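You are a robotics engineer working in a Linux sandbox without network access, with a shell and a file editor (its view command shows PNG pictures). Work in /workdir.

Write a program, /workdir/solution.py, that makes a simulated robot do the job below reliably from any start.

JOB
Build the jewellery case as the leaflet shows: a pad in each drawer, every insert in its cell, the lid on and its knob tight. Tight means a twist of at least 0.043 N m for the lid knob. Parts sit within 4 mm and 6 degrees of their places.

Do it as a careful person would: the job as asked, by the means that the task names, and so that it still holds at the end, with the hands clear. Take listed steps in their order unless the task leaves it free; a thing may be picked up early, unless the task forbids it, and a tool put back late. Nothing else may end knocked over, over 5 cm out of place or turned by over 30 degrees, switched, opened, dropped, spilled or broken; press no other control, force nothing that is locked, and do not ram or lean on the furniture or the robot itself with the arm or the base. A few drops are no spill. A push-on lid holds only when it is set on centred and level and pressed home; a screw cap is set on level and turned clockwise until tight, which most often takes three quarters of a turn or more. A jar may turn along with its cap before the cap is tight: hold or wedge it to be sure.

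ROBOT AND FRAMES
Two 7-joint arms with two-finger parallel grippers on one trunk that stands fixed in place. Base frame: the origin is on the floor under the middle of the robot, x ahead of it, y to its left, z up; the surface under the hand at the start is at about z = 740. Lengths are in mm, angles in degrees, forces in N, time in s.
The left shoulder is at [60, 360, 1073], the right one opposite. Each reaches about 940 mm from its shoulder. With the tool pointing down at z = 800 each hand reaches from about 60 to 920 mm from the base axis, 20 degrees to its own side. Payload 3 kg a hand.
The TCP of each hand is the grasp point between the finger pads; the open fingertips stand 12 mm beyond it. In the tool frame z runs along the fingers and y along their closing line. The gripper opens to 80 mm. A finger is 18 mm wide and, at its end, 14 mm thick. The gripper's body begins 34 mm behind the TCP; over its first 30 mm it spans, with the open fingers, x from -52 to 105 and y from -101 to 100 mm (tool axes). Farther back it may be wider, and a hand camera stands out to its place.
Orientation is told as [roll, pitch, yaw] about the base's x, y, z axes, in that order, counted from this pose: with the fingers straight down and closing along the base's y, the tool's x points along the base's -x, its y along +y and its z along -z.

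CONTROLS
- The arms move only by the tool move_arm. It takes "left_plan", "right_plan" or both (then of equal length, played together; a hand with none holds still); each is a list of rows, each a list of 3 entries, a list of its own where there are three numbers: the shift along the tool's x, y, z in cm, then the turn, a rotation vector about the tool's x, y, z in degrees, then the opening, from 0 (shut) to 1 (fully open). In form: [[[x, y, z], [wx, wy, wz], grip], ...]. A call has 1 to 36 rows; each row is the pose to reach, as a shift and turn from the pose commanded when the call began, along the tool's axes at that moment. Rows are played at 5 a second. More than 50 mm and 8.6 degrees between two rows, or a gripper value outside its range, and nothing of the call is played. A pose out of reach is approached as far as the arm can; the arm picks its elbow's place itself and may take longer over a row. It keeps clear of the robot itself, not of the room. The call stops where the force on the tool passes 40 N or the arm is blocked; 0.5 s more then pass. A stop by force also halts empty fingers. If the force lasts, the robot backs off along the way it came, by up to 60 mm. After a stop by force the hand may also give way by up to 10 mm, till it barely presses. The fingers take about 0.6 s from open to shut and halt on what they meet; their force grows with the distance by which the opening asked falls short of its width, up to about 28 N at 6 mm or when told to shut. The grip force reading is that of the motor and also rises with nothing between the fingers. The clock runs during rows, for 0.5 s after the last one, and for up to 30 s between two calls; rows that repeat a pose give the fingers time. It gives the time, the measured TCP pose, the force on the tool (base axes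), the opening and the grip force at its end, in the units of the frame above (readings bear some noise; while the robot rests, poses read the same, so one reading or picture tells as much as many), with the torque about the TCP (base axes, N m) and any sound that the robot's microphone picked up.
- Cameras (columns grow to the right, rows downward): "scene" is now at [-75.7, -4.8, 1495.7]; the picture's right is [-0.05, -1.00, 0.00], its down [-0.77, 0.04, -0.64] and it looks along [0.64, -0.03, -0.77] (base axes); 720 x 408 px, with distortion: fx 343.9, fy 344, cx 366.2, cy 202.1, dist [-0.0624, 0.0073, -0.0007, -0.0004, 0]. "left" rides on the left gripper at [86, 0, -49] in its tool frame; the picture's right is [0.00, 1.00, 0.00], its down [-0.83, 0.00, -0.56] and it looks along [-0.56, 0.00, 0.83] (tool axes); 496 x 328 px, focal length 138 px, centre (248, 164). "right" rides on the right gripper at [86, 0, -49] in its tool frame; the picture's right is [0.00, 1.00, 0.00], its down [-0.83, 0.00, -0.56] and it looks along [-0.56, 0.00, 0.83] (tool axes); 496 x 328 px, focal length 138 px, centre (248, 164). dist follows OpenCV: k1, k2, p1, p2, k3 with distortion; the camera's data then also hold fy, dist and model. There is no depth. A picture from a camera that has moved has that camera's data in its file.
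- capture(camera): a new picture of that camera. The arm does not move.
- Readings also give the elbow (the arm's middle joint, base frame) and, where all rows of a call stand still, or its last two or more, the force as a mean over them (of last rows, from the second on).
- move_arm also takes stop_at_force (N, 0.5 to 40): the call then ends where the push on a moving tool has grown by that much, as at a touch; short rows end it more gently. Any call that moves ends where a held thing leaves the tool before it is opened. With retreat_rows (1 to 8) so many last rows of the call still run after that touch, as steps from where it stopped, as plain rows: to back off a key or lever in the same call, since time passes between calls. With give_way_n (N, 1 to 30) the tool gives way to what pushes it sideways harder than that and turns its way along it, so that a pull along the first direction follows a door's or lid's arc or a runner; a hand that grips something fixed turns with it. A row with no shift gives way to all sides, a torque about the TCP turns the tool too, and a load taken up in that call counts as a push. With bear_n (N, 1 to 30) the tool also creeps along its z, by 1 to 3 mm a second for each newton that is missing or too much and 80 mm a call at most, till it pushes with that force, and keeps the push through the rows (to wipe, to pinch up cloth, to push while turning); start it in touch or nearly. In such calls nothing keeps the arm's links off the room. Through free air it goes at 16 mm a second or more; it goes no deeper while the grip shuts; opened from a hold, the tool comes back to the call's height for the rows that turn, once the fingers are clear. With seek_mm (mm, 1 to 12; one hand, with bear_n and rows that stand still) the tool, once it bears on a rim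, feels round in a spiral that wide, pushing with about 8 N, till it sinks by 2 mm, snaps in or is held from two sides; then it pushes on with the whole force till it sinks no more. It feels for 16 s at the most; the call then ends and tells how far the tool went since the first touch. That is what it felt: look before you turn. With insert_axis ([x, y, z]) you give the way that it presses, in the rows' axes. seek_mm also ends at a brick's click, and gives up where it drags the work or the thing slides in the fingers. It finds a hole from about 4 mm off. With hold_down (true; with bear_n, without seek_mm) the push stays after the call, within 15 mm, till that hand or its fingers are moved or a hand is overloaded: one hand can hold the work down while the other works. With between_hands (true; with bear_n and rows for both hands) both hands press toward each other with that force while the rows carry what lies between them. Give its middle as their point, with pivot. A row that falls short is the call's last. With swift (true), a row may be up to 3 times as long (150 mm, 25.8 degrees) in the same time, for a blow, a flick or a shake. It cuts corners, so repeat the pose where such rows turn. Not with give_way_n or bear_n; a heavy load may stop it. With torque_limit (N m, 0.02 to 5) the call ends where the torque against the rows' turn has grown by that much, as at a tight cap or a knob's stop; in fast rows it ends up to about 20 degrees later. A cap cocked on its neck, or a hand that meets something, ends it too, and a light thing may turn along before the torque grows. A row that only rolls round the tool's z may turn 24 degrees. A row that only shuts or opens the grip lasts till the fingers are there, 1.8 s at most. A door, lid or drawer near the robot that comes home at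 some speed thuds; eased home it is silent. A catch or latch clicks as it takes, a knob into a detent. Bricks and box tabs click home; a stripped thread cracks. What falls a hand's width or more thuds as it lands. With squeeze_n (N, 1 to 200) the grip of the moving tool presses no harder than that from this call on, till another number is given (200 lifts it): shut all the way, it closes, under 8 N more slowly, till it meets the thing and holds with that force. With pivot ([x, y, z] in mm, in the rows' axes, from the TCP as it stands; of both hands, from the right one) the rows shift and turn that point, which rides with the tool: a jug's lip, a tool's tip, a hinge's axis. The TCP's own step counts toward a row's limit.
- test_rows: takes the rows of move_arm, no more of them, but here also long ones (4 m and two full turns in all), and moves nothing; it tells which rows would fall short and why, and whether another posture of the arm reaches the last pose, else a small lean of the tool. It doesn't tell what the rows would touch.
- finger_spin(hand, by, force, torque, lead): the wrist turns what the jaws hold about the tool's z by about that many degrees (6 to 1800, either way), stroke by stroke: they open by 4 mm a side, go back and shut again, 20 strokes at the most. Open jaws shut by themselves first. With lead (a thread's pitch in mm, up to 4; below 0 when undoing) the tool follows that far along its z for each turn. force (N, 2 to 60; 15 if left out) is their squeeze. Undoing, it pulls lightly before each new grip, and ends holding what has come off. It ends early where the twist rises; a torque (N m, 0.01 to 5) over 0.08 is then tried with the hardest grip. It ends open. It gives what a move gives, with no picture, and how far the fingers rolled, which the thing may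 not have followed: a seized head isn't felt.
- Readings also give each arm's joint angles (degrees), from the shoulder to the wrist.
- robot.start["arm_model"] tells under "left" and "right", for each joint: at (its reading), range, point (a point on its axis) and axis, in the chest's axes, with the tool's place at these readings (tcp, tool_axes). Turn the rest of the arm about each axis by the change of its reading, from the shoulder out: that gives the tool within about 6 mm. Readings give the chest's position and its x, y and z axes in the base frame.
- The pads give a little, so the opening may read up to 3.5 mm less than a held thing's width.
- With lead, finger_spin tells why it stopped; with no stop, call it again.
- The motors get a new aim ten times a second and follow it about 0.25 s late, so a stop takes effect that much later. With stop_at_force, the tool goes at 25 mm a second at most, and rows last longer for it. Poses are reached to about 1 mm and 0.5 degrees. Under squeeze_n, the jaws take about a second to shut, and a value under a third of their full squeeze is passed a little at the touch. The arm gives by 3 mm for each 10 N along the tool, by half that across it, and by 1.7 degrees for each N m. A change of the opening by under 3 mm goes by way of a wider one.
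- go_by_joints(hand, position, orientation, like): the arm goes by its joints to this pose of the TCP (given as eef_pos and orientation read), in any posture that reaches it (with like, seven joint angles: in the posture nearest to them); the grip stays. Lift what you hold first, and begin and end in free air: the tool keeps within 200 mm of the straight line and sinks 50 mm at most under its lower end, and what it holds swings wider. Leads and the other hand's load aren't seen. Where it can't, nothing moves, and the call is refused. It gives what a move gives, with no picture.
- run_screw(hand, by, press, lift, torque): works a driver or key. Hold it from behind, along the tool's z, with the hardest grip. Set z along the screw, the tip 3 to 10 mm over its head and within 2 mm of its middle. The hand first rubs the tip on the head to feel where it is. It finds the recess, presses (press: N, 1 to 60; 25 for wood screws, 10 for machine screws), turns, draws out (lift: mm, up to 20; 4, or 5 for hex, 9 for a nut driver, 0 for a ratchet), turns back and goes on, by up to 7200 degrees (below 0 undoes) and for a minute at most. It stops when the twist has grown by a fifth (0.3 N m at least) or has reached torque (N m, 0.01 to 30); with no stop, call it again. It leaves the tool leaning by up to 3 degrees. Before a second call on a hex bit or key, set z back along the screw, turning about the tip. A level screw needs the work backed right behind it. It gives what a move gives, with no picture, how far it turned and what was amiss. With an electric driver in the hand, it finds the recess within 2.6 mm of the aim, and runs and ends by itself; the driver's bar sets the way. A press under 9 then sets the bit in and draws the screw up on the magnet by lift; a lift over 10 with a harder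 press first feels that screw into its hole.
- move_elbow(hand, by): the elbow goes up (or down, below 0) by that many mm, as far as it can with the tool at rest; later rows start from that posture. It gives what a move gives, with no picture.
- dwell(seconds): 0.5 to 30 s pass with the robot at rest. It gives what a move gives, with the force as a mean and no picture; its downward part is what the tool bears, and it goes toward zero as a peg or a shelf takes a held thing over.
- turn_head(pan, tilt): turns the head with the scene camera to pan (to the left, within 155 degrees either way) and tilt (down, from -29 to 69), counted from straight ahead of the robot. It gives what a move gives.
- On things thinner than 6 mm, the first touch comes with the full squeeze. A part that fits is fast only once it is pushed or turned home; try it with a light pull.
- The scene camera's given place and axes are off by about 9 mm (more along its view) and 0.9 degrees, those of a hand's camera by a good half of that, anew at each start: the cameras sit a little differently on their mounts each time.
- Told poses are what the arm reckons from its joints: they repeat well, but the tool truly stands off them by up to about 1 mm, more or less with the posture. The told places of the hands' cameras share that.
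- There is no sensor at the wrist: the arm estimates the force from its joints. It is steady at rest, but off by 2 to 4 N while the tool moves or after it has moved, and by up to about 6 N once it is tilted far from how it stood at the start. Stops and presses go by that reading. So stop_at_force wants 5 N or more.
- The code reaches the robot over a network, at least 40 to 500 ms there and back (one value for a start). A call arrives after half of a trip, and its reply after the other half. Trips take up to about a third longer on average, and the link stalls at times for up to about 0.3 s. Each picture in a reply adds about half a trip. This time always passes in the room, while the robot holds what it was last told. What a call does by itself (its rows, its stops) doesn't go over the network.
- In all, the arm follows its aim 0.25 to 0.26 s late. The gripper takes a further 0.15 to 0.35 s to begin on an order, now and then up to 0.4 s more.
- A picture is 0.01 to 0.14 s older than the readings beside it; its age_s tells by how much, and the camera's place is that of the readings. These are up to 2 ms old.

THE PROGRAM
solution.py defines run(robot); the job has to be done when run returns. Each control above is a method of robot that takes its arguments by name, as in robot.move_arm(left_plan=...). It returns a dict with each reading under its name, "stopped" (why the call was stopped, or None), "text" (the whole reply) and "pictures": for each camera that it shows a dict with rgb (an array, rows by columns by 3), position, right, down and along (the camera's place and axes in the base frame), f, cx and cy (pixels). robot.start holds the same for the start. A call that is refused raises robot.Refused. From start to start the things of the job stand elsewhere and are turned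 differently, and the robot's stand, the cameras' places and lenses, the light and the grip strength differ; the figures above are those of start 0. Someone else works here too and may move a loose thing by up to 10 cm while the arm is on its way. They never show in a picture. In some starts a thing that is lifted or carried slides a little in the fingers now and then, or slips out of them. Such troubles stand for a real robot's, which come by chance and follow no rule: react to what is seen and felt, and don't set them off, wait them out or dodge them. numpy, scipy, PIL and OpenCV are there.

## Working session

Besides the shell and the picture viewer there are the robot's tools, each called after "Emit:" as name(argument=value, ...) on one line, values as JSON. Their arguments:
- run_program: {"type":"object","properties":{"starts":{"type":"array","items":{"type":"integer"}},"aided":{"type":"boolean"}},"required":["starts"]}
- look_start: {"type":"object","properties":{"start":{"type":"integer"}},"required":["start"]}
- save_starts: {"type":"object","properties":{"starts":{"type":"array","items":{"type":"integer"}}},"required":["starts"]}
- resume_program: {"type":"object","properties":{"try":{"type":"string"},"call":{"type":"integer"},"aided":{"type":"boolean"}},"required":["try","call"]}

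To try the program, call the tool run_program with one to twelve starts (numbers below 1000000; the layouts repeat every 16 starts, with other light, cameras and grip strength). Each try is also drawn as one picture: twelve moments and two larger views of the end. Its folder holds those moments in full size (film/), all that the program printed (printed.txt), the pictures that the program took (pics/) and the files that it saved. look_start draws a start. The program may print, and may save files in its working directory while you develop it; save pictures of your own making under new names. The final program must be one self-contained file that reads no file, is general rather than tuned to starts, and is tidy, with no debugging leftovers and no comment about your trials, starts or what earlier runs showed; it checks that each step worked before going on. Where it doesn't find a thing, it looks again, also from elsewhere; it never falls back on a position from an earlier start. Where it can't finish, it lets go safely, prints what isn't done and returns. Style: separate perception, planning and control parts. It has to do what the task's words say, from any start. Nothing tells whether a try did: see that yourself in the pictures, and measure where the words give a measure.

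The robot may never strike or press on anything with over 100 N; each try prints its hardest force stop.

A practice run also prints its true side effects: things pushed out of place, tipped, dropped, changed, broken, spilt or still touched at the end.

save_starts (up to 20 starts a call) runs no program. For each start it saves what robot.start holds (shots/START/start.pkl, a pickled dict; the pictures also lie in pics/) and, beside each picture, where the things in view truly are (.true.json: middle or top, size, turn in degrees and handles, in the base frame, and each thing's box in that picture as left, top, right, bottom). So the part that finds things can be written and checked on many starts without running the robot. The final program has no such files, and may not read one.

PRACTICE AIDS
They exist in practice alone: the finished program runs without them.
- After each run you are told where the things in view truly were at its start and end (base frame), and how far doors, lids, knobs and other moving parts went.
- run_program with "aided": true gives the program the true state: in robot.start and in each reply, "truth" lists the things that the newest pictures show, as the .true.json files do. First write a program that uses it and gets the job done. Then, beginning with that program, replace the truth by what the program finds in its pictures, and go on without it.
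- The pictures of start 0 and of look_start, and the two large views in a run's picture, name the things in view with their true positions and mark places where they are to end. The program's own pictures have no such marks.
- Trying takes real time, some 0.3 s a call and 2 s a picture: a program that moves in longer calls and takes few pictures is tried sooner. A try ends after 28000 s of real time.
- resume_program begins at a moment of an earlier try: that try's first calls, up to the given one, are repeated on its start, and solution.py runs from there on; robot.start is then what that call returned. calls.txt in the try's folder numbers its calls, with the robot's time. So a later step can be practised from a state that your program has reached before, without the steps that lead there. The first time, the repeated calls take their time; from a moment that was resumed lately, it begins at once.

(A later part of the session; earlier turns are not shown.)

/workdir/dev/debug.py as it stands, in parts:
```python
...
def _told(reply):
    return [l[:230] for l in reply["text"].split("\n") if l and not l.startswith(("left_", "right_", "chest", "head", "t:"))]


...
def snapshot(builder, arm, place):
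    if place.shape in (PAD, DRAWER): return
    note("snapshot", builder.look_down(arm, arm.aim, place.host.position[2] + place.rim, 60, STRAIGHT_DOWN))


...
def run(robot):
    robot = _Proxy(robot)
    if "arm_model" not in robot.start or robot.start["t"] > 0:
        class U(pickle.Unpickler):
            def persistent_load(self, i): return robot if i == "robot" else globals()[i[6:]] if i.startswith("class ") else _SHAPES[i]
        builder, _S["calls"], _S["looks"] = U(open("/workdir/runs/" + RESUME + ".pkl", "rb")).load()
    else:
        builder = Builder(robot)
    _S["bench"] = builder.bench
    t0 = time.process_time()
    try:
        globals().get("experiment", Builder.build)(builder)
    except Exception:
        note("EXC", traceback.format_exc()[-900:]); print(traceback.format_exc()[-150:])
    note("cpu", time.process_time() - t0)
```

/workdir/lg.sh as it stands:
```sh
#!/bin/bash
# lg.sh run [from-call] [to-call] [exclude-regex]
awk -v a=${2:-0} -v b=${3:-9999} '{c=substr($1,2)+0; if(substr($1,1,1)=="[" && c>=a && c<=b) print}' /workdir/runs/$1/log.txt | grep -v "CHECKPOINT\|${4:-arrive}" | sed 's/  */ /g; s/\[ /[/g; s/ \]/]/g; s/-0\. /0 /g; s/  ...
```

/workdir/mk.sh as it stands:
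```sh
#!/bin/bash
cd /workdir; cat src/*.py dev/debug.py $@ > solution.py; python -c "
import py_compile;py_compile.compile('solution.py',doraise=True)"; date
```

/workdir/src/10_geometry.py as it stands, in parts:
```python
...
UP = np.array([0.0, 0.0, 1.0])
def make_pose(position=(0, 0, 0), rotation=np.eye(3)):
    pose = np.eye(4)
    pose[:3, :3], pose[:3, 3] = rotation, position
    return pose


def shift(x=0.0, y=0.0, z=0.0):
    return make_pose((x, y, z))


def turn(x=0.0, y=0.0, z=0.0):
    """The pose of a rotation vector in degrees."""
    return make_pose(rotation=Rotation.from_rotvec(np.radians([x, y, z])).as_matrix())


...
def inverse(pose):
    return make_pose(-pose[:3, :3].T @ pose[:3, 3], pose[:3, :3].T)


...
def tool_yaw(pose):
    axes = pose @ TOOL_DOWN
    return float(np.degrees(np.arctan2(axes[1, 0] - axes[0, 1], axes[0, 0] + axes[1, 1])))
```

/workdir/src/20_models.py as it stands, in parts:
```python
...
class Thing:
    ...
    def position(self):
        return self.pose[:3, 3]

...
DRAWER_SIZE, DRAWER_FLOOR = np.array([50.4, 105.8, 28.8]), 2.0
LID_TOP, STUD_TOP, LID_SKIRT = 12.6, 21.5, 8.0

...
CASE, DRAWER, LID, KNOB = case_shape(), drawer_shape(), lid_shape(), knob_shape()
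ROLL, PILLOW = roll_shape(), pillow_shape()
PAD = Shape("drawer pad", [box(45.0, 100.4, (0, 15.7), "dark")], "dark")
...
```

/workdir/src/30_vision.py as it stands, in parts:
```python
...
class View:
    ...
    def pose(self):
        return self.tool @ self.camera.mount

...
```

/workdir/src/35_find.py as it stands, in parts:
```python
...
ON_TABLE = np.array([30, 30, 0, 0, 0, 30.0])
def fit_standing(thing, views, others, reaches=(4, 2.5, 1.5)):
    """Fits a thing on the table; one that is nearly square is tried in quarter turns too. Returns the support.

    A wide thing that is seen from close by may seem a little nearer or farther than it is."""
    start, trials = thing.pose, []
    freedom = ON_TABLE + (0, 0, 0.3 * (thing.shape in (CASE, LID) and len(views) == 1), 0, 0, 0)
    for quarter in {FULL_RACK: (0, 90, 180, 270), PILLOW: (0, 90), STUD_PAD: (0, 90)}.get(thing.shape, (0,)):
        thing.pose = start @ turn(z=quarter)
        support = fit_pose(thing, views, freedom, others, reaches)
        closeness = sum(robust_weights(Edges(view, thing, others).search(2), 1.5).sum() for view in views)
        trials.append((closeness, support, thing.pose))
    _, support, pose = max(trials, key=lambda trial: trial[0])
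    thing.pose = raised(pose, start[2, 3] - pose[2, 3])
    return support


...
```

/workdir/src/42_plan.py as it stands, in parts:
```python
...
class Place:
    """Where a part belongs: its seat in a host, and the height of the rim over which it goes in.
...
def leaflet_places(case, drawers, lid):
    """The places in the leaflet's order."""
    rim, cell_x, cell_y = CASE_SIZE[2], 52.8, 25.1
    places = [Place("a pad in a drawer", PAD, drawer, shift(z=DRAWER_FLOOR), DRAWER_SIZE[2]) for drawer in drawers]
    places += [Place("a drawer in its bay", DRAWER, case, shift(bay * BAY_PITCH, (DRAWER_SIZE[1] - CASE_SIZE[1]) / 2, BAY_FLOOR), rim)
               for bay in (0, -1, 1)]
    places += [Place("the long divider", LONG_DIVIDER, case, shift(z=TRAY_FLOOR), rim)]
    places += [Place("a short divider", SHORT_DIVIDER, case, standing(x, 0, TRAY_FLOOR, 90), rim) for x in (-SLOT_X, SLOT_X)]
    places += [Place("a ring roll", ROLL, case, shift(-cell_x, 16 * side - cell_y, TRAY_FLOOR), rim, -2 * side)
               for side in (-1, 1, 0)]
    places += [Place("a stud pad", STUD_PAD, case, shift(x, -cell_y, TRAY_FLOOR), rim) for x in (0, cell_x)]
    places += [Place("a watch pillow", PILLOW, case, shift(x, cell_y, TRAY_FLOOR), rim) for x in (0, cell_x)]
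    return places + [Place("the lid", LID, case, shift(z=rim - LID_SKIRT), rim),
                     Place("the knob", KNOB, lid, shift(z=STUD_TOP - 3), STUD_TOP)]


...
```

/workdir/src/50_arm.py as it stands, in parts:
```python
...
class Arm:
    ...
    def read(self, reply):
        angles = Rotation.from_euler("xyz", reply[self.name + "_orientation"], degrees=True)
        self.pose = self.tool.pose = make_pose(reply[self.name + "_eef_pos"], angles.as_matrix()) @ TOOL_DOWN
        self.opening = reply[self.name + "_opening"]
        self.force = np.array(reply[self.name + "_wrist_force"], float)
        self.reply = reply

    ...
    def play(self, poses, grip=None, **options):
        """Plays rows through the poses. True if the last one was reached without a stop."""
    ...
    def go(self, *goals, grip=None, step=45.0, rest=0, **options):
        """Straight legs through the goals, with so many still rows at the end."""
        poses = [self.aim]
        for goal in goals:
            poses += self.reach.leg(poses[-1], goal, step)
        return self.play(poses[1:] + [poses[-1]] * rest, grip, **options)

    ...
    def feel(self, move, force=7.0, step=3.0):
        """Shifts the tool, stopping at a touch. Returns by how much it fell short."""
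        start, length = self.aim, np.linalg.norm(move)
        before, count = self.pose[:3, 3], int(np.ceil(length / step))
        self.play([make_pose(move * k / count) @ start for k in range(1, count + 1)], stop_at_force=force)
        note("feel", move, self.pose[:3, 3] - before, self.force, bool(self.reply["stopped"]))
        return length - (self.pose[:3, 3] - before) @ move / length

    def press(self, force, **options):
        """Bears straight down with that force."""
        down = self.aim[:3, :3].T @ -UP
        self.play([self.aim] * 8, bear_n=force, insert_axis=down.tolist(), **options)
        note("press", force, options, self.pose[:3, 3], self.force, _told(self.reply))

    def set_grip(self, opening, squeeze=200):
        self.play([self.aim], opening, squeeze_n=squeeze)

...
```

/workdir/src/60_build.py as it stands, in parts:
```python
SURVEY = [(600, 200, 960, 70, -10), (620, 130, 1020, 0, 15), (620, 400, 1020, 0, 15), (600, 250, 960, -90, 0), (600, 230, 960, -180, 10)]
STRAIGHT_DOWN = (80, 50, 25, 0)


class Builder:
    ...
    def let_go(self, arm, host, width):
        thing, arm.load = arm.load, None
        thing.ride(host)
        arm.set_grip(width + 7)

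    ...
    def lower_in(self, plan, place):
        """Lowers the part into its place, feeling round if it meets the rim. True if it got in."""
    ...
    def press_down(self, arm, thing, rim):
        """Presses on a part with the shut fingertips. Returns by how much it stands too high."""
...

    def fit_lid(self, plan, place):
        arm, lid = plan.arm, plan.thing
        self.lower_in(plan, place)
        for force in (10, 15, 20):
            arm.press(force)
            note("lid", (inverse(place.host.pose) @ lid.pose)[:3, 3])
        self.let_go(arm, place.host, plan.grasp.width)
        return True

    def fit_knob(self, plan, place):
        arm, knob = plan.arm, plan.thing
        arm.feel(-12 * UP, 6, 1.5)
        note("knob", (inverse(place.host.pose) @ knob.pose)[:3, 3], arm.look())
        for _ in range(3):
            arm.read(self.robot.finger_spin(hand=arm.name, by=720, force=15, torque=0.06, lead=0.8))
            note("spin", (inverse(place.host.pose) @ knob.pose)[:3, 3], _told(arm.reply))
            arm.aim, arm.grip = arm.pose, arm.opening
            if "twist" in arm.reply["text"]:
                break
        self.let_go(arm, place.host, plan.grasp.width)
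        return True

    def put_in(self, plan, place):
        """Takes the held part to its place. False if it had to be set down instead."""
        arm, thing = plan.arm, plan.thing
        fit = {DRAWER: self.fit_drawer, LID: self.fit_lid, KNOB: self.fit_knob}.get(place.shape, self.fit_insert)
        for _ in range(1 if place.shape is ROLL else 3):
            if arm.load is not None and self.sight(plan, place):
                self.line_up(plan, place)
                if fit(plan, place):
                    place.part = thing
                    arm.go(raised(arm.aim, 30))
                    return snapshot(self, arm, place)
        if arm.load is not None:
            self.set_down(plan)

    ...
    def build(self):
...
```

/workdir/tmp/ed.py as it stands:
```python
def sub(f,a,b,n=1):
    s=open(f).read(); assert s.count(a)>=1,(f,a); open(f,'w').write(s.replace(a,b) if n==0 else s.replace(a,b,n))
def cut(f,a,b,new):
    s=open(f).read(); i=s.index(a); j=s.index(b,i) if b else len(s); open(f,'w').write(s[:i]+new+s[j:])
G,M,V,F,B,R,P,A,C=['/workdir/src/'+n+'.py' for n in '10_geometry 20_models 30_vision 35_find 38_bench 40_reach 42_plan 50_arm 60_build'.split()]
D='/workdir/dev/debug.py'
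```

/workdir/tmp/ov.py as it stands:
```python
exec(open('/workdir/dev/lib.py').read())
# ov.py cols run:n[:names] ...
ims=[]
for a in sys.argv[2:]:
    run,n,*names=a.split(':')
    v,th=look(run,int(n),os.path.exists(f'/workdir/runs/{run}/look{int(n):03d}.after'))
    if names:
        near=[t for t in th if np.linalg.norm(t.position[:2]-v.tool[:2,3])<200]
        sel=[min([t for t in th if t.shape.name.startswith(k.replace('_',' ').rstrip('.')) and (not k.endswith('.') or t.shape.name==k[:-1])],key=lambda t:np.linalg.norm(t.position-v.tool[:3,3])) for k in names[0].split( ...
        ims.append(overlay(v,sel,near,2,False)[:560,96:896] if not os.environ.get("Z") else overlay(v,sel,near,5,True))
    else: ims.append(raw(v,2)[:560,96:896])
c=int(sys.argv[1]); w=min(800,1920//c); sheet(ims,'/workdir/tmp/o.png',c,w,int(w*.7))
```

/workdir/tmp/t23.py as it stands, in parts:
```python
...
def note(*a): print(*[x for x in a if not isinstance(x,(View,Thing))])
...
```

```bash
cd /workdir && W=330 ./lg.sh 013_start6 0 9999 "arrive\|standing\|snapshot" | cut -c1-330
```

```text
244 fill a ring roll (0.00,right,[341.72 -294.42 740.])
249 feel [1.33 0.63 -13.1] [1.4 0.4 -13.4] [-2.1 1.5 -0.5] False
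250 grip ring roll 47.30 48.10 45.50
252 TRUE ring roll tool-axes [0.52 0.25 -0.35] yaw -0.00 tilt 0
252 measure ring roll 0.19 [0. 0.6 0 0 0 -0.06] v48
252 measure ring roll 0.20 [0 -6.65 6.75 3.52 -0.32 0.23] v48
255 TRUE ring roll tool-axes [0.82 -0.08 -0.55] yaw -0.00 tilt 0
255 measure case 0.62 [-0.09 0.06 0 0 0 0.18] v49
255 measure ring roll 0.69 [0. 0.67 0 0 0 0.02] v49
255 measure ring roll 0.66 [0. -1.26 1.66 0.85 -0.06 0.03] v49
260 feel [0 0 -11.18] [0.3 -0.3 -11.] [-1.5 2.3 -2.4] False
260 short 0.18
261 sideways [1.92 0.56 -0.] [1.6 0.2 0.3]
262 sideways [1.92 0.56 -0.] [1.7 0.1 0.2]
266 feel [0 0 -36.28] [0.8 -0.1 -32.5] [-1.7 1.6 0.2] True
266 excess ring roll 0.78
270 fill a ring roll None
270 aside ring roll (0.40,right,[400. -385.])
276 feel [0.07 0.46 -19.7] [0.7 0.1 -19.6] [-0.9 0.9 -0.6] False
277 grip ring roll 14.30 14.50 44.70
279 feel [0 0 -10.3] [-0.2 -0.5 -10.] [0.9 1.1 -1.5] False
281 fill a ring roll (0.00,right,[400. -385. 740.])
285 feel [0.14 0.53 -13.5] [0.7 0.4 -13.4] [-1.5 1.5 0.2] False
286 grip ring roll 47.30 48.10 44.90
288 TRUE ring roll tool-axes [0.35 -0.52 -1.05] yaw 0.30 tilt 0
288 measure ring roll 0.92 [0.01 -0.08 0 0 0 0.49] v53
288 measure ring roll 1.00 [0.01 -1.45 0 0 0 -0.01] v53
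291 TRUE ring roll tool-axes [1.78 -0.44 -0.65] yaw -0.19 tilt 0
291 measure case 0.88 [-0.31 0.28 -0.01 0 0 -0.14] v54
291 measure ring roll 0.69 [0 -0.22 0 0 0 -0.03] v54
291 measure ring roll 0.00 [-0.01 9.08 4.93 -7.43 -0.06 -0.06] v54
293 feel [0 0 -10.19] [-0.1 -0.3 -10.] [-0.8 0.1 -0.2] False
293 short 0.19
294 sideways [-1.91 -0.58 0.] [-2. -0.2 0.2]
295 sideways [-1.91 -0.58 0.] [-2.1 -0.2 0.2]
299 feel [0 0 -36.49] [0.2 0.7 -32.2] [0.2 1.2 -0.6] True
299 excess ring roll 1.29
303 fill a ring roll None
303 aside ring roll (3.92,right,[640. -400.])
307 feel [0.86 0.86 -18.01] [1.6 1.1 -17.4] [-1.9 2.9 -1.1] False
308 grip ring roll 14.30 14.50 44.80
310 feel [0 0 -10.3] [1.3 0 -8.8] [-2.3 2. 1.4] False
312 fill a ring roll (0.00,right,[640. -400. 740.])
316 feel [0.7 0.47 -13.] [1.1 0.2 -13.6] [-1. 2.5 -1.3] False
317 grip ring roll 47.30 48.10 44.40
319 TRUE ring roll tool-axes [0.44 -0.2 -0.76] yaw 0.40 tilt 1
319 measure ring roll 0.96 [0.08 0.02 0 0 0 -0.1] v58
319 measure ring roll 0.84 [-0.22 -0.17 0 0 0 -0.05] v58
319 measure ring roll 0.95 [0 -0.68 0 0 0 0.07] v58
322 TRUE ring roll tool-axes [0.53 0.09 -0.15] yaw 0.83 tilt 0
322 measure case 0.95 [-0.54 0.44 0.01 0 0 -0.1] v59
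322 measure ring roll 0.95 [0. 0.41 0 0 0 0.28] v59
326 feel [0 0 -11.08] [-0.4 0 -10.9] [-0.1 3.5 -1.8] False
326 short 0.18
330 feel [0 0 -36.58] [-0.1 0.4 -32.6] [0. 2.2 -0.3] True
330 excess ring roll 0.98
334 fill a stud pad (0.00,right,[712.34 -320.52 740.])
338 feel [-0.92 -0.56 -12.7] [-1.1 -0.2 -12.5] [0.4 2.8 0.2] False
339 grip stud pad 45.00 45.70 44.50
341 measure stud pad 1.00 [0.28 0.01 0 0 0 -0.18] v62
344 measure case 0.90 [0.11 0.19 0 0 0 0.16] v63
344 measure stud pad 0.95 [-0.07 0.03 0 0 0 -0.13] v63
348 feel [0 0 -10.08] [0.3 0.3 -9.3] [-1.5 1.5 -1.6] False
348 short 0.78
352 feel [0 0 -35.98] [0. 0.2 -32.3] [0.5 1.2 -0.3] True
352 excess stud pad 0.68
356 fill a stud pad (0.52,right,[703.47 -13.3 740.])
360 feel [0.96 0.48 -11.8] [1.3 -0.2 -11.5] [-1.6 2.9 -2.2] False
361 grip stud pad 47.30 47.90 45.30
363 TRUE stud pad tool-axes [-0.35 -0.75 0.2] yaw 0.60 tilt 0
363 measure stud pad 1.00 [-0.03 -0.63 0 0 0 0.08] v66
366 TRUE stud pad tool-axes [-0.11 -0.13 0.2] yaw 0.02 tilt 0
366 measure case 0.96 [-0.27 0.32 0.01 0 0 0.12] v67
366 measure stud pad 0.97 [0.01 0.66 0 0 0 -0.01] v67
369 feel [0 0 -10.97] [0.2 0 -10.5] [-0.3 1. -1.] False
369 short 0.47
373 feel [0 0 -36.67] [0.3 0.1 -32.9] [0.6 2.1 0.1] True
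373 excess stud pad 0.77
377 fill a watch pillow (0.00,right,[464.85 -213.57 740.])
379 lengthwise 3.25
381 feel [0.31 0.27 -19.] [0.3 0.6 -18.7] [-1.1 1.4 -1.4] False
383 grip watch pillow 33.80 46.30 4.00
385 TRUE watch pillow tool-axes [-0.1 -0.15 0.] yaw 0.00 tilt 0
388 TRUE watch pillow tool-axes [0.2 -0.16 -0.1] yaw 0.00 tilt 0
388 measure case 0.97 [-0.18 0.13 0.01 0 0 0.02] v71
391 feel [0 0 -14.06] [-0.1 0.2 -14.7] [-1.2 1.4 -0.7] False
391 short -0.64
395 feel [0 0 -36.46] [-0.5 0.5 -35.] [-2. 1.9 4.3] False
395 excess watch pillow -1.54
399 fill a watch pillow (0.00,left,[377.21 -210.26 740.])
403 lengthwise 2.00
405 feel [0.63 -0.11 -20.] [0.7 -0.5 -19.6] [1. 1.2 0.5] False
407 grip watch pillow 34.30 46.30 3.90
410 TRUE watch pillow tool-axes [-1.88 0.21 0.11] yaw -0.20 tilt 0
413 TRUE watch pillow tool-axes [-2.22 -0.41 0.51] yaw -0.20 tilt 0
413 measure case 0.99 [-0.27 -0.16 0 0 0 -0.17] v75
419 feel [0 0 -13.75] [0.1 0.5 -14.1] [-0.3 1.9 0.9] False
419 short -0.35
423 feel [0 0 -36.86] [0. 0.5 -36.1] [0.1 1.1 0.8] False
423 excess watch pillow -2.24
427 fill the lid (0.00,right,[588.82 -223.44 740.])
432 feel [-0.09 0.58 -12.7] [-0.4 0.8 -12.] [-2. 1.2 -0.3] False
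433 grip lid 3.10 5 44.70
435 measure lid 0.79 [0.07 0.08 0.01 0 0.01 0.32] v78
435 measure lid 0.86 [-0.13 -0.2 0.11 0.58 0.23 0.26] v78
438 measure case 0.44 [-0.03 0.19 0 0 0 0.09] v79
438 measure lid 0.86 [0.45 0.08 0.01 0 0 0.06] v79
444 feel [0 0 -14.08] [0. 0.7 -12.8] [-2.4 0.9 5.9] False
444 short -1.72
445 press 10 {} [444.9 -12.7 824.7] [-2. 0.8 9.7] (right joints allow a turn about the tool's z of: [230.0, -130.0])
445 lid [0.29 -0.12 57.78]
446 press 15 {} [445.1 -12.6 824.3] [-4.1 1.8 14.2] (right joints allow a turn about the tool's z of: [230.0, -130.0])
446 lid [0.38 -0.38 57.38]
447 press 20 {} [445.3 -12.5 824.2] [-6.6 1.4 20.7] (right joints allow a turn about the tool's z of: [230.0, -130.0])
447 lid [0.42 -0.6 57.28]
451 fill the knob (0.00,right,[446.55 -333.81 740.])
453 fill the knob (0.00,right,[445.91 -334.84 740.])
457 feel [-0.12 0.65 -19.2] [-0.3 1.4 -18.8] [-0.1 2.5 -0.5] False
458 grip knob 22.40 23.20 45.50
460 measure lid 0.69 [-1.42 0.4 1.2 0 0 -0.03] v83
460 measure knob 1.00 [0.62 0.01 0 0 0 0.] v83
463 measure lid 0.68 [1.05 0.14 0.01 0 0 0.08] v84
463 measure knob 0.88 [-0.34 0 0 0 0 0.] v84
465 feel [0 0 -12.] [0.5 0.8 -8.2] [-1.6 2.1 -1.4] True
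466 knob [0.77 -0.59 16.07] v85
467 spin [1.76 -0.38 15.97] (fingers rolled: 720.0,strokes: 5)
468 spin [3.05 -0.8 15.97] (fingers rolled: 677.0,strokes: 6,stopped: the twist at the wrist rose to the torque asked for)
473 cpu 4.71
```

View /workdir/runs/013_start6/film.png

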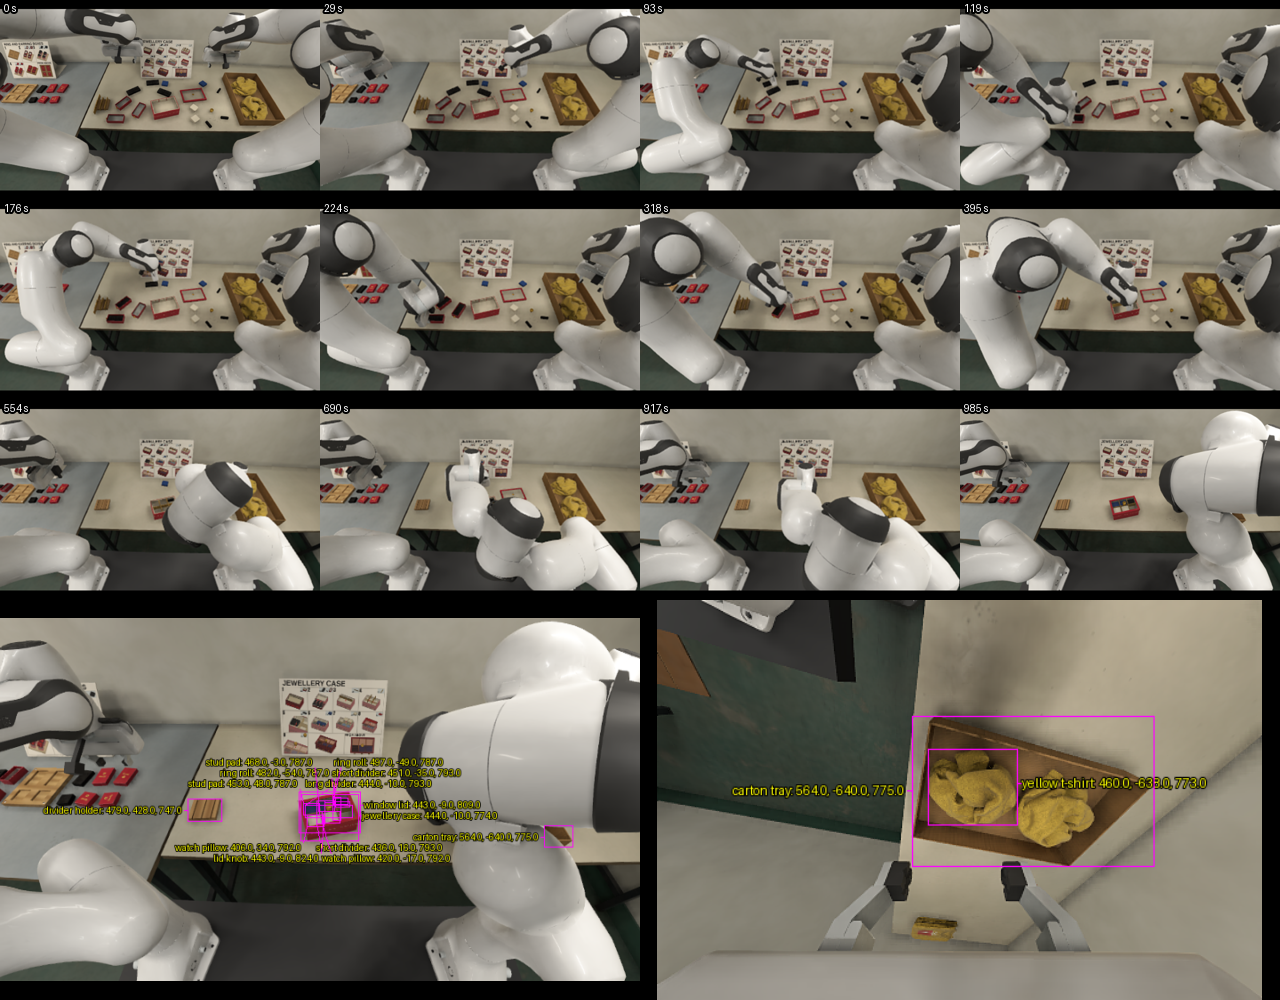

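```bash
cd /workdir && grep snapshot runs/013_start6/log.txt | tail -3; python tmp/ov.py 3 013_start6:76 013_start6:78:lid 013_start6:80:lid 013_start6:84:lid,knob 013_start6:85:lid,knob 013_start6:86:lid,knob; sed -n '465,470p' runs/013_start6/calls.txt | cut -c1-400; ls runs/013_start6/state*| tail -3
cat > tmp/x.py <<'EOF'
RESUME = "013_start6/state451"
def experiment(b):
    def fit_knob(plan, place):
        arm, knob = plan.arm, plan.thing
        arm.feel(-12 * UP, 6, 1.5)
        for _ in range(8):
            arm.read(b.robot.finger_spin(hand=arm.name, by=360, force=15, torque=0.05, lead=0.8))
            note("spin", arm.pose[:3, 3], tool_yaw(arm.pose), arm.opening, arm.force, np.array(arm.reply[arm.name + "_wrist_torque"]) * 1000, _told(arm.reply))
            arm.aim, arm.grip = arm.pose, arm.opening
            if "twist" in arm.reply["text"]:
                break
        arm.go(arm.aim @ turn(z=-60))
        note("open", np.array(arm.reply[arm.name + "_wrist_torque"]) * 1000)
        arm.set_grip(0)
        for k in range(30):
            arm.play([arm.aim @ turn(z=4)] * 3)
            note("turn", 4 * k + 4, tool_yaw(arm.pose), np.array(arm.reply[arm.name + "_wrist_torque"]) * 1000, arm.force, _told(arm.reply)[1:])
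        b.let_go(arm, place.host, plan.grasp.width)
        return True
    b.fit_knob = fit_knob
    b.build()
EOF
./mk.sh tmp/x.py
```

```text
[427 803] snapshot v76
[451 850] snapshot v80
[472 981] snapshot v86
465 874.5 s move_arm
466 874.6 s capture
467 916.8 s finger_spin
468 976.9 s finger_spin
469 978.5 s move_arm
470 979.3 s move_arm
runs/013_start6/state451.pkl
runs/013_start6/state453.pkl
runs/013_start6/state472.pkl
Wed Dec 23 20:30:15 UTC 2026
```

View /workdir/tmp/o.png

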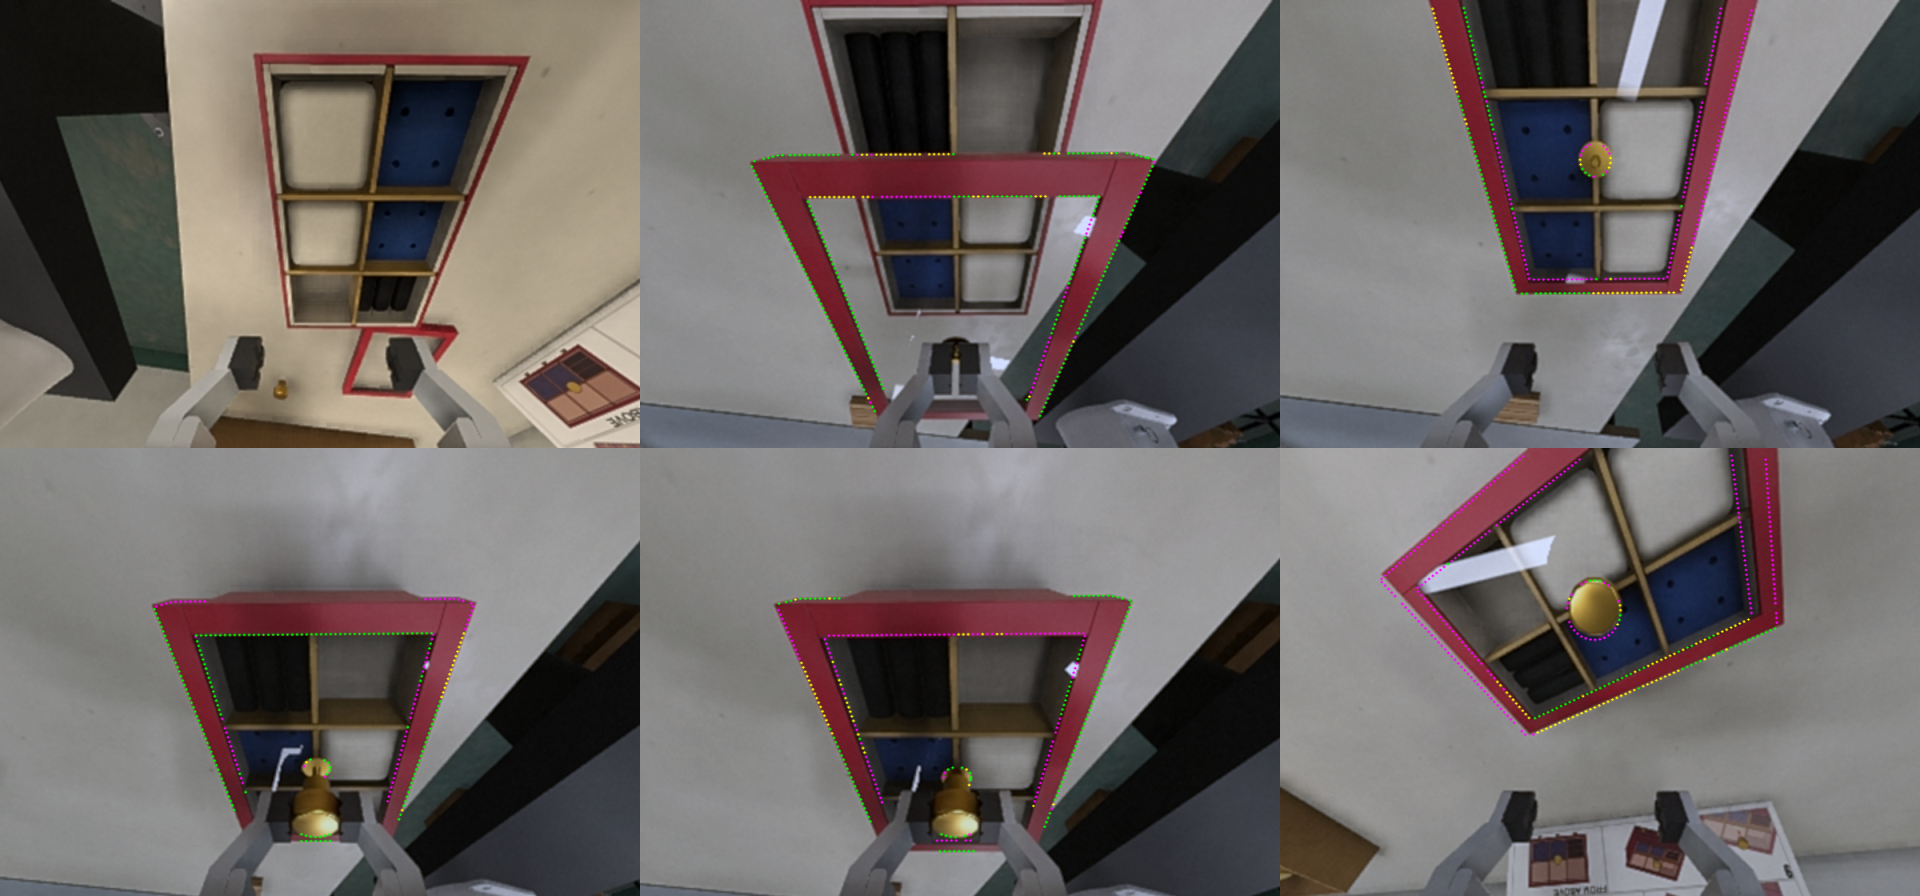

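Emit:
resume_program(try="013_start6", call=451)

```text
start 6: the program ran to its end; ended at 1110 s after 55 calls; force stops 0; side effects: none; picture: runs/014_start6/film.png
truly, at the start (base frame, mm): jewellery case middle [446.0, -12.0, 774.0], turned 106.0 degrees; small drawer middle [431.0, 162.0, 755.0], turned -113.0 degrees; drawer pad middle [711.0, 87.0, 748.0], turned -172.0 degrees; small drawer middle [488.0, 281.0, 755.0], turned -129.0 degrees; drawer pad middle [606.0, -8.0, 748.0], turned -26.0 degrees; small drawer middle [364.0, 307.0, 755.0], turned -179.0 degrees; drawer pad middle [617.0, 228.0, 748.0], turned 35.0 degrees; long divider middle [477.0, 461.0, 759.0], turned 4.0 degrees; short divider middle [479.0, 429.0, 759.0], turned 4.0 degrees; short divider middle [482.0, 397.0, 759.0], turned 4.0 degrees; ring roll middle [393.0, -412.0, 748.0], turned 84.0 degrees; ring roll middle [639.0, -435.0, 748.0], turned -37.0 degrees; ring roll middle [342.0, -295.0, 748.0], turned -150.0 degrees; watch pillow middle [464.0, -214.0, 753.0], turned -133.0 degrees; stud pad middle [704.0, -14.0, 748.0], turned 80.0 degrees; watch pillow middle [377.0, -211.0, 753.0], turned 128.0 degrees
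truly, at the end (base frame, mm): jewellery case middle [443.0, -11.0, 774.0], turned 7.0 degrees; small drawer middle [499.0, -11.0, 759.0], turned 7.0 degrees; small drawer middle [390.0, -27.0, 759.0], turned 7.0 degrees; small drawer middle [445.0, -17.0, 759.0], turned 7.0 degrees; long divider middle [443.0, -11.0, 793.0], turned -173.0 degrees; short divider middle [417.0, -14.0, 793.0], turned 97.0 degrees; short divider middle [469.0, -8.0, 793.0], turned 97.0 degrees; ring roll middle [393.0, -28.0, 787.0], turned 9.0 degrees; ring roll middle [395.0, -43.0, 787.0], turned -173.0 degrees; ring roll middle [396.0, -58.0, 787.0], turned -173.0 degrees; watch pillow middle [440.0, 13.0, 792.0], turned -174.0 degrees; stud pad middle [499.0, -29.0, 787.0], turned 7.0 degrees; watch pillow middle [492.0, 21.0, 792.0], turned -173.0 degrees; stud pad middle [446.0, -36.0, 787.0], turned 7.0 degrees; window lid middle [443.0, -11.0, 809.0], turned -173.0 degrees; lid knob middle [443.0, -11.0, 824.0], turned -141.0 degrees
~~~~~~~~~~~~~~~~~~~~~~~~~~~~~~~~~~~~~~~~~~^^^^^^^^^^^^^^^^^^^^^^^^^^^^^^^^^^^^^
AttributeError: Can't get local object 'experiment.<locals>.fit_knob'
```

```bash
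cd /workdir && W=200 ./lg.sh 014_start6 0 9999 "arrive\|standing\|snapshot\|measure" | cut -c1-220
```

```text
451 fill the knob (0.00,right,[446.55 -333.81 740.])
455 feel [0.72 0.26 -19.3] [1.6 0.8 -19.1] [-1.5 -0.4 -0.4] False
456 grip knob 22.90 23.20 44.40
466 feel [0 0 -12.] [-0.1 0.3 -8.7] [1. 1.2 -0.7] True
467 spin [443.4 -11.4 835.9] -71.60 36.40 [0.3 2.9 -3.] [-280. -60. 120.] (fingers rolled: 360.0,strokes: 7)
468 spin [442.9 -11.9 836.1] -70.70 37.20 [-0.5 0.7 -2.2] [40. -240. 110.] (fingers rolled: 360.0,strokes: 5)
469 spin [442.4 -11.2 836.] -70.70 37.40 [-1.6 1.2 -2.9] [-240. -100. 170.] (fingers rolled: 360.0,strokes: 5)
470 spin [442.5 -11. 836.1] 174.80 37.20 [-1. 0.6 0.] [-130. -10. 90.] (fingers rolled: 318.0,strokes: 8,stopped: the twist at the wrist rose to the torque asked for)
471 open [-70. -50. -10.]
473 turn 4 -129.30 [50. -140. 90.] [-1. 0.7 -1.9] ()
474 turn 8 -133.10 [10. -50. 210.] [-0.4 -1.2 -3.8] ()
475 turn 12 -137.00 [20. 230. 330.] [-0.7 0.9 -2.8] ()
476 turn 16 -141.30 [-170. 50. 160.] [0.8 1.2 -2.9] ()
477 turn 20 -145.00 [-230. -110. 220.] [-0.6 1.9 -2.3] ()
478 turn 24 -149.00 [-200. -80. 310.] [0.3 0.1 -3.7] ()
479 turn 28 -152.90 [-450. -60. 180.] [0.2 2.2 -2.1] ()
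480 turn 32 -157.10 [-270. -250. 170.] [-2.8 1.2 0.5] ()
481 turn 36 -161.20 [-330. -40. 210.] [-1.4 1.2 -1.3] ()
482 turn 40 -165.20 [-260. 10. 320.] [-1.1 1.8 -0.4] ()
483 turn 44 -169.00 [-300. -90. 210.] [0.7 1.1 -1.] ()
484 turn 48 -173.10 [-290. -190. 390.] [-0.8 2.1 -2.4] ()
485 turn 52 -177.20 [-440. -230. 300.] [-0.1 1.8 -1.5] ()
486 turn 56 179.00 [-200. -110. 220.] [-2.2 1.5 -2.3] ()
487 turn 60 174.60 [-130. -200. 200.] [-1.5 0.9 -3.2] ()
488 turn 64 171.10 [-20. -190. 250.] [-3. 0 -2.3] ()
489 turn 68 166.70 [-40. -340. 140.] [-0.4 0.7 -0.8] ()
490 turn 72 163.00 [-50. -20. 90.] [-0.5 1.7 -2.4] ()
491 turn 76 158.90 [-60. 0 150.] [-1. -0.2 -3.3] ()
492 turn 80 154.80 [-90. -50. 20.] [-1.1 2. -1.5] ()
493 turn 84 151.00 [-230. -30. 10.] [-2.1 0.9 -2.8] ()
494 turn 88 146.70 [-30. -70. 50.] [0.4 -1.7 -1.] ()
495 turn 92 142.80 [-70. -250. 60.] [-1.7 0.8 -1.8] ()
496 turn 96 138.60 [90. -60. -30.] [-0.6 0.3 -2.8] ()
497 turn 100 134.80 [-120. -270. 190.] [-2. 0 -1.8] ()
498 turn 104 131.00 [-180. 10. 90.] [-0.5 1.1 -2.7] ()
499 turn 108 126.80 [-230. -60. 190.] [0.1 0.1 -1.9] ()
500 turn 112 122.80 [-250. 50. 230.] [0.2 1.1 -2.3] ()
501 turn 116 118.80 [-130. -170. 280.] [-1.7 1.4 -2.3] ()
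502 turn 120 115.00 [-210. -200. 210.] [-1.5 -0.7 -1.8] ()
506 EXC Traceback (most recent call last):
506 cpu 0.71
```

```bash
cd /workdir && python - <<'EOF'
exec(open('/workdir/tmp/ed.py').read())
sub(M,'LID_TOP, STUD_TOP, LID_SKIRT = 12.6, 21.5, 8.0','LID_TOP, STUD_TOP, LID_SKIRT = 12.6, 21.5, 9.6\nKNOB_HOME, THREAD_PITCH, THREAD_LENGTH = 13.0, 0.8, 3.1')
sub(P,'Place("the knob", KNOB, lid, shift(z=STUD_TOP - 3), STUD_TOP)','Place("the knob", KNOB, lid, shift(z=KNOB_HOME + THREAD_LENGTH), STUD_TOP)')
sub(F,'''    freedom = ON_TABLE + (0, 0, 0.3 * (thing.shape in (CASE, LID) and len(views) == 1), 0, 0, 0)
''','''    freedom = np.array([30, 30, 0.3 * (thing.shape in (CASE, LID) and len(views) == 1), 0, 0, 30 * (thing.shape is not KNOB)])
''')
cut(C,'    def fit_lid','    def put_in','''    def fit_lid(self, plan, place):
        arm, lid = plan.arm, plan.thing
        if not self.lower_in(plan, place):
            return False
        arm.press(15)
        note("lid", (inverse(place.host.pose) @ lid.pose)[:3, 3])
        self.let_go(arm, place.host, plan.grasp.width)
        lid.seat = plan.goal
        return True

    def fit_knob(self, plan, place):
        arm, knob = plan.arm, plan.thing
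        if not self.lower_in(plan, place):
            return False
        centre = arm.pose[:3, 3]
        knob.host, knob.seat, arm.load = place.host, plan.goal, None
        for _ in range(8):
            tight = arm.spin(360, TIGHT)
            arm.go(make_pose(centre, arm.aim[:3, :3]), rest=2)
            if tight and arm.spin(90, TIGHT):
                break
        knob.seat = shift(z=KNOB_HOME)
        self.press_down(arm, knob, knob.position[2])
        return True

''')
sub(C,'STRAIGHT_DOWN = (80, 50, 25, 0)','STRAIGHT_DOWN = (80, 50, 25, 0)\nTIGHT = 0.07      # N m; the job asks for 0.043')
sub(A,'''    def set_grip(''','''    def spin(self, degrees, torque):
        """Turns what is between the fingers clockwise and lets go of it. True if the twist rose to the torque."""
        self.read(self.robot.finger_spin(hand=self.name, by=degrees, force=15, torque=torque, lead=THREAD_PITCH))
        self.aim, self.grip = self.pose, self.opening
        note("spin", self.pose[:3, 3], self.reply["stopped"], _told(self.reply))
        return "twist" in self.reply["text"]

    def set_grip(''')
sub(C,'''        print''','''        print''') if False else None
sub(D,'''    if place.shape in (PAD, DRAWER): return
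''','''    if place.shape not in (PILLOW, LID, KNOB): return
''')
sub(D,'print(traceback.format_exc()[-150:])','print(traceback.format_exc().strip().split("\\n")[-1][-100:])')
EOF
./mk.sh
```

```text
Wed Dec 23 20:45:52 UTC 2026
```

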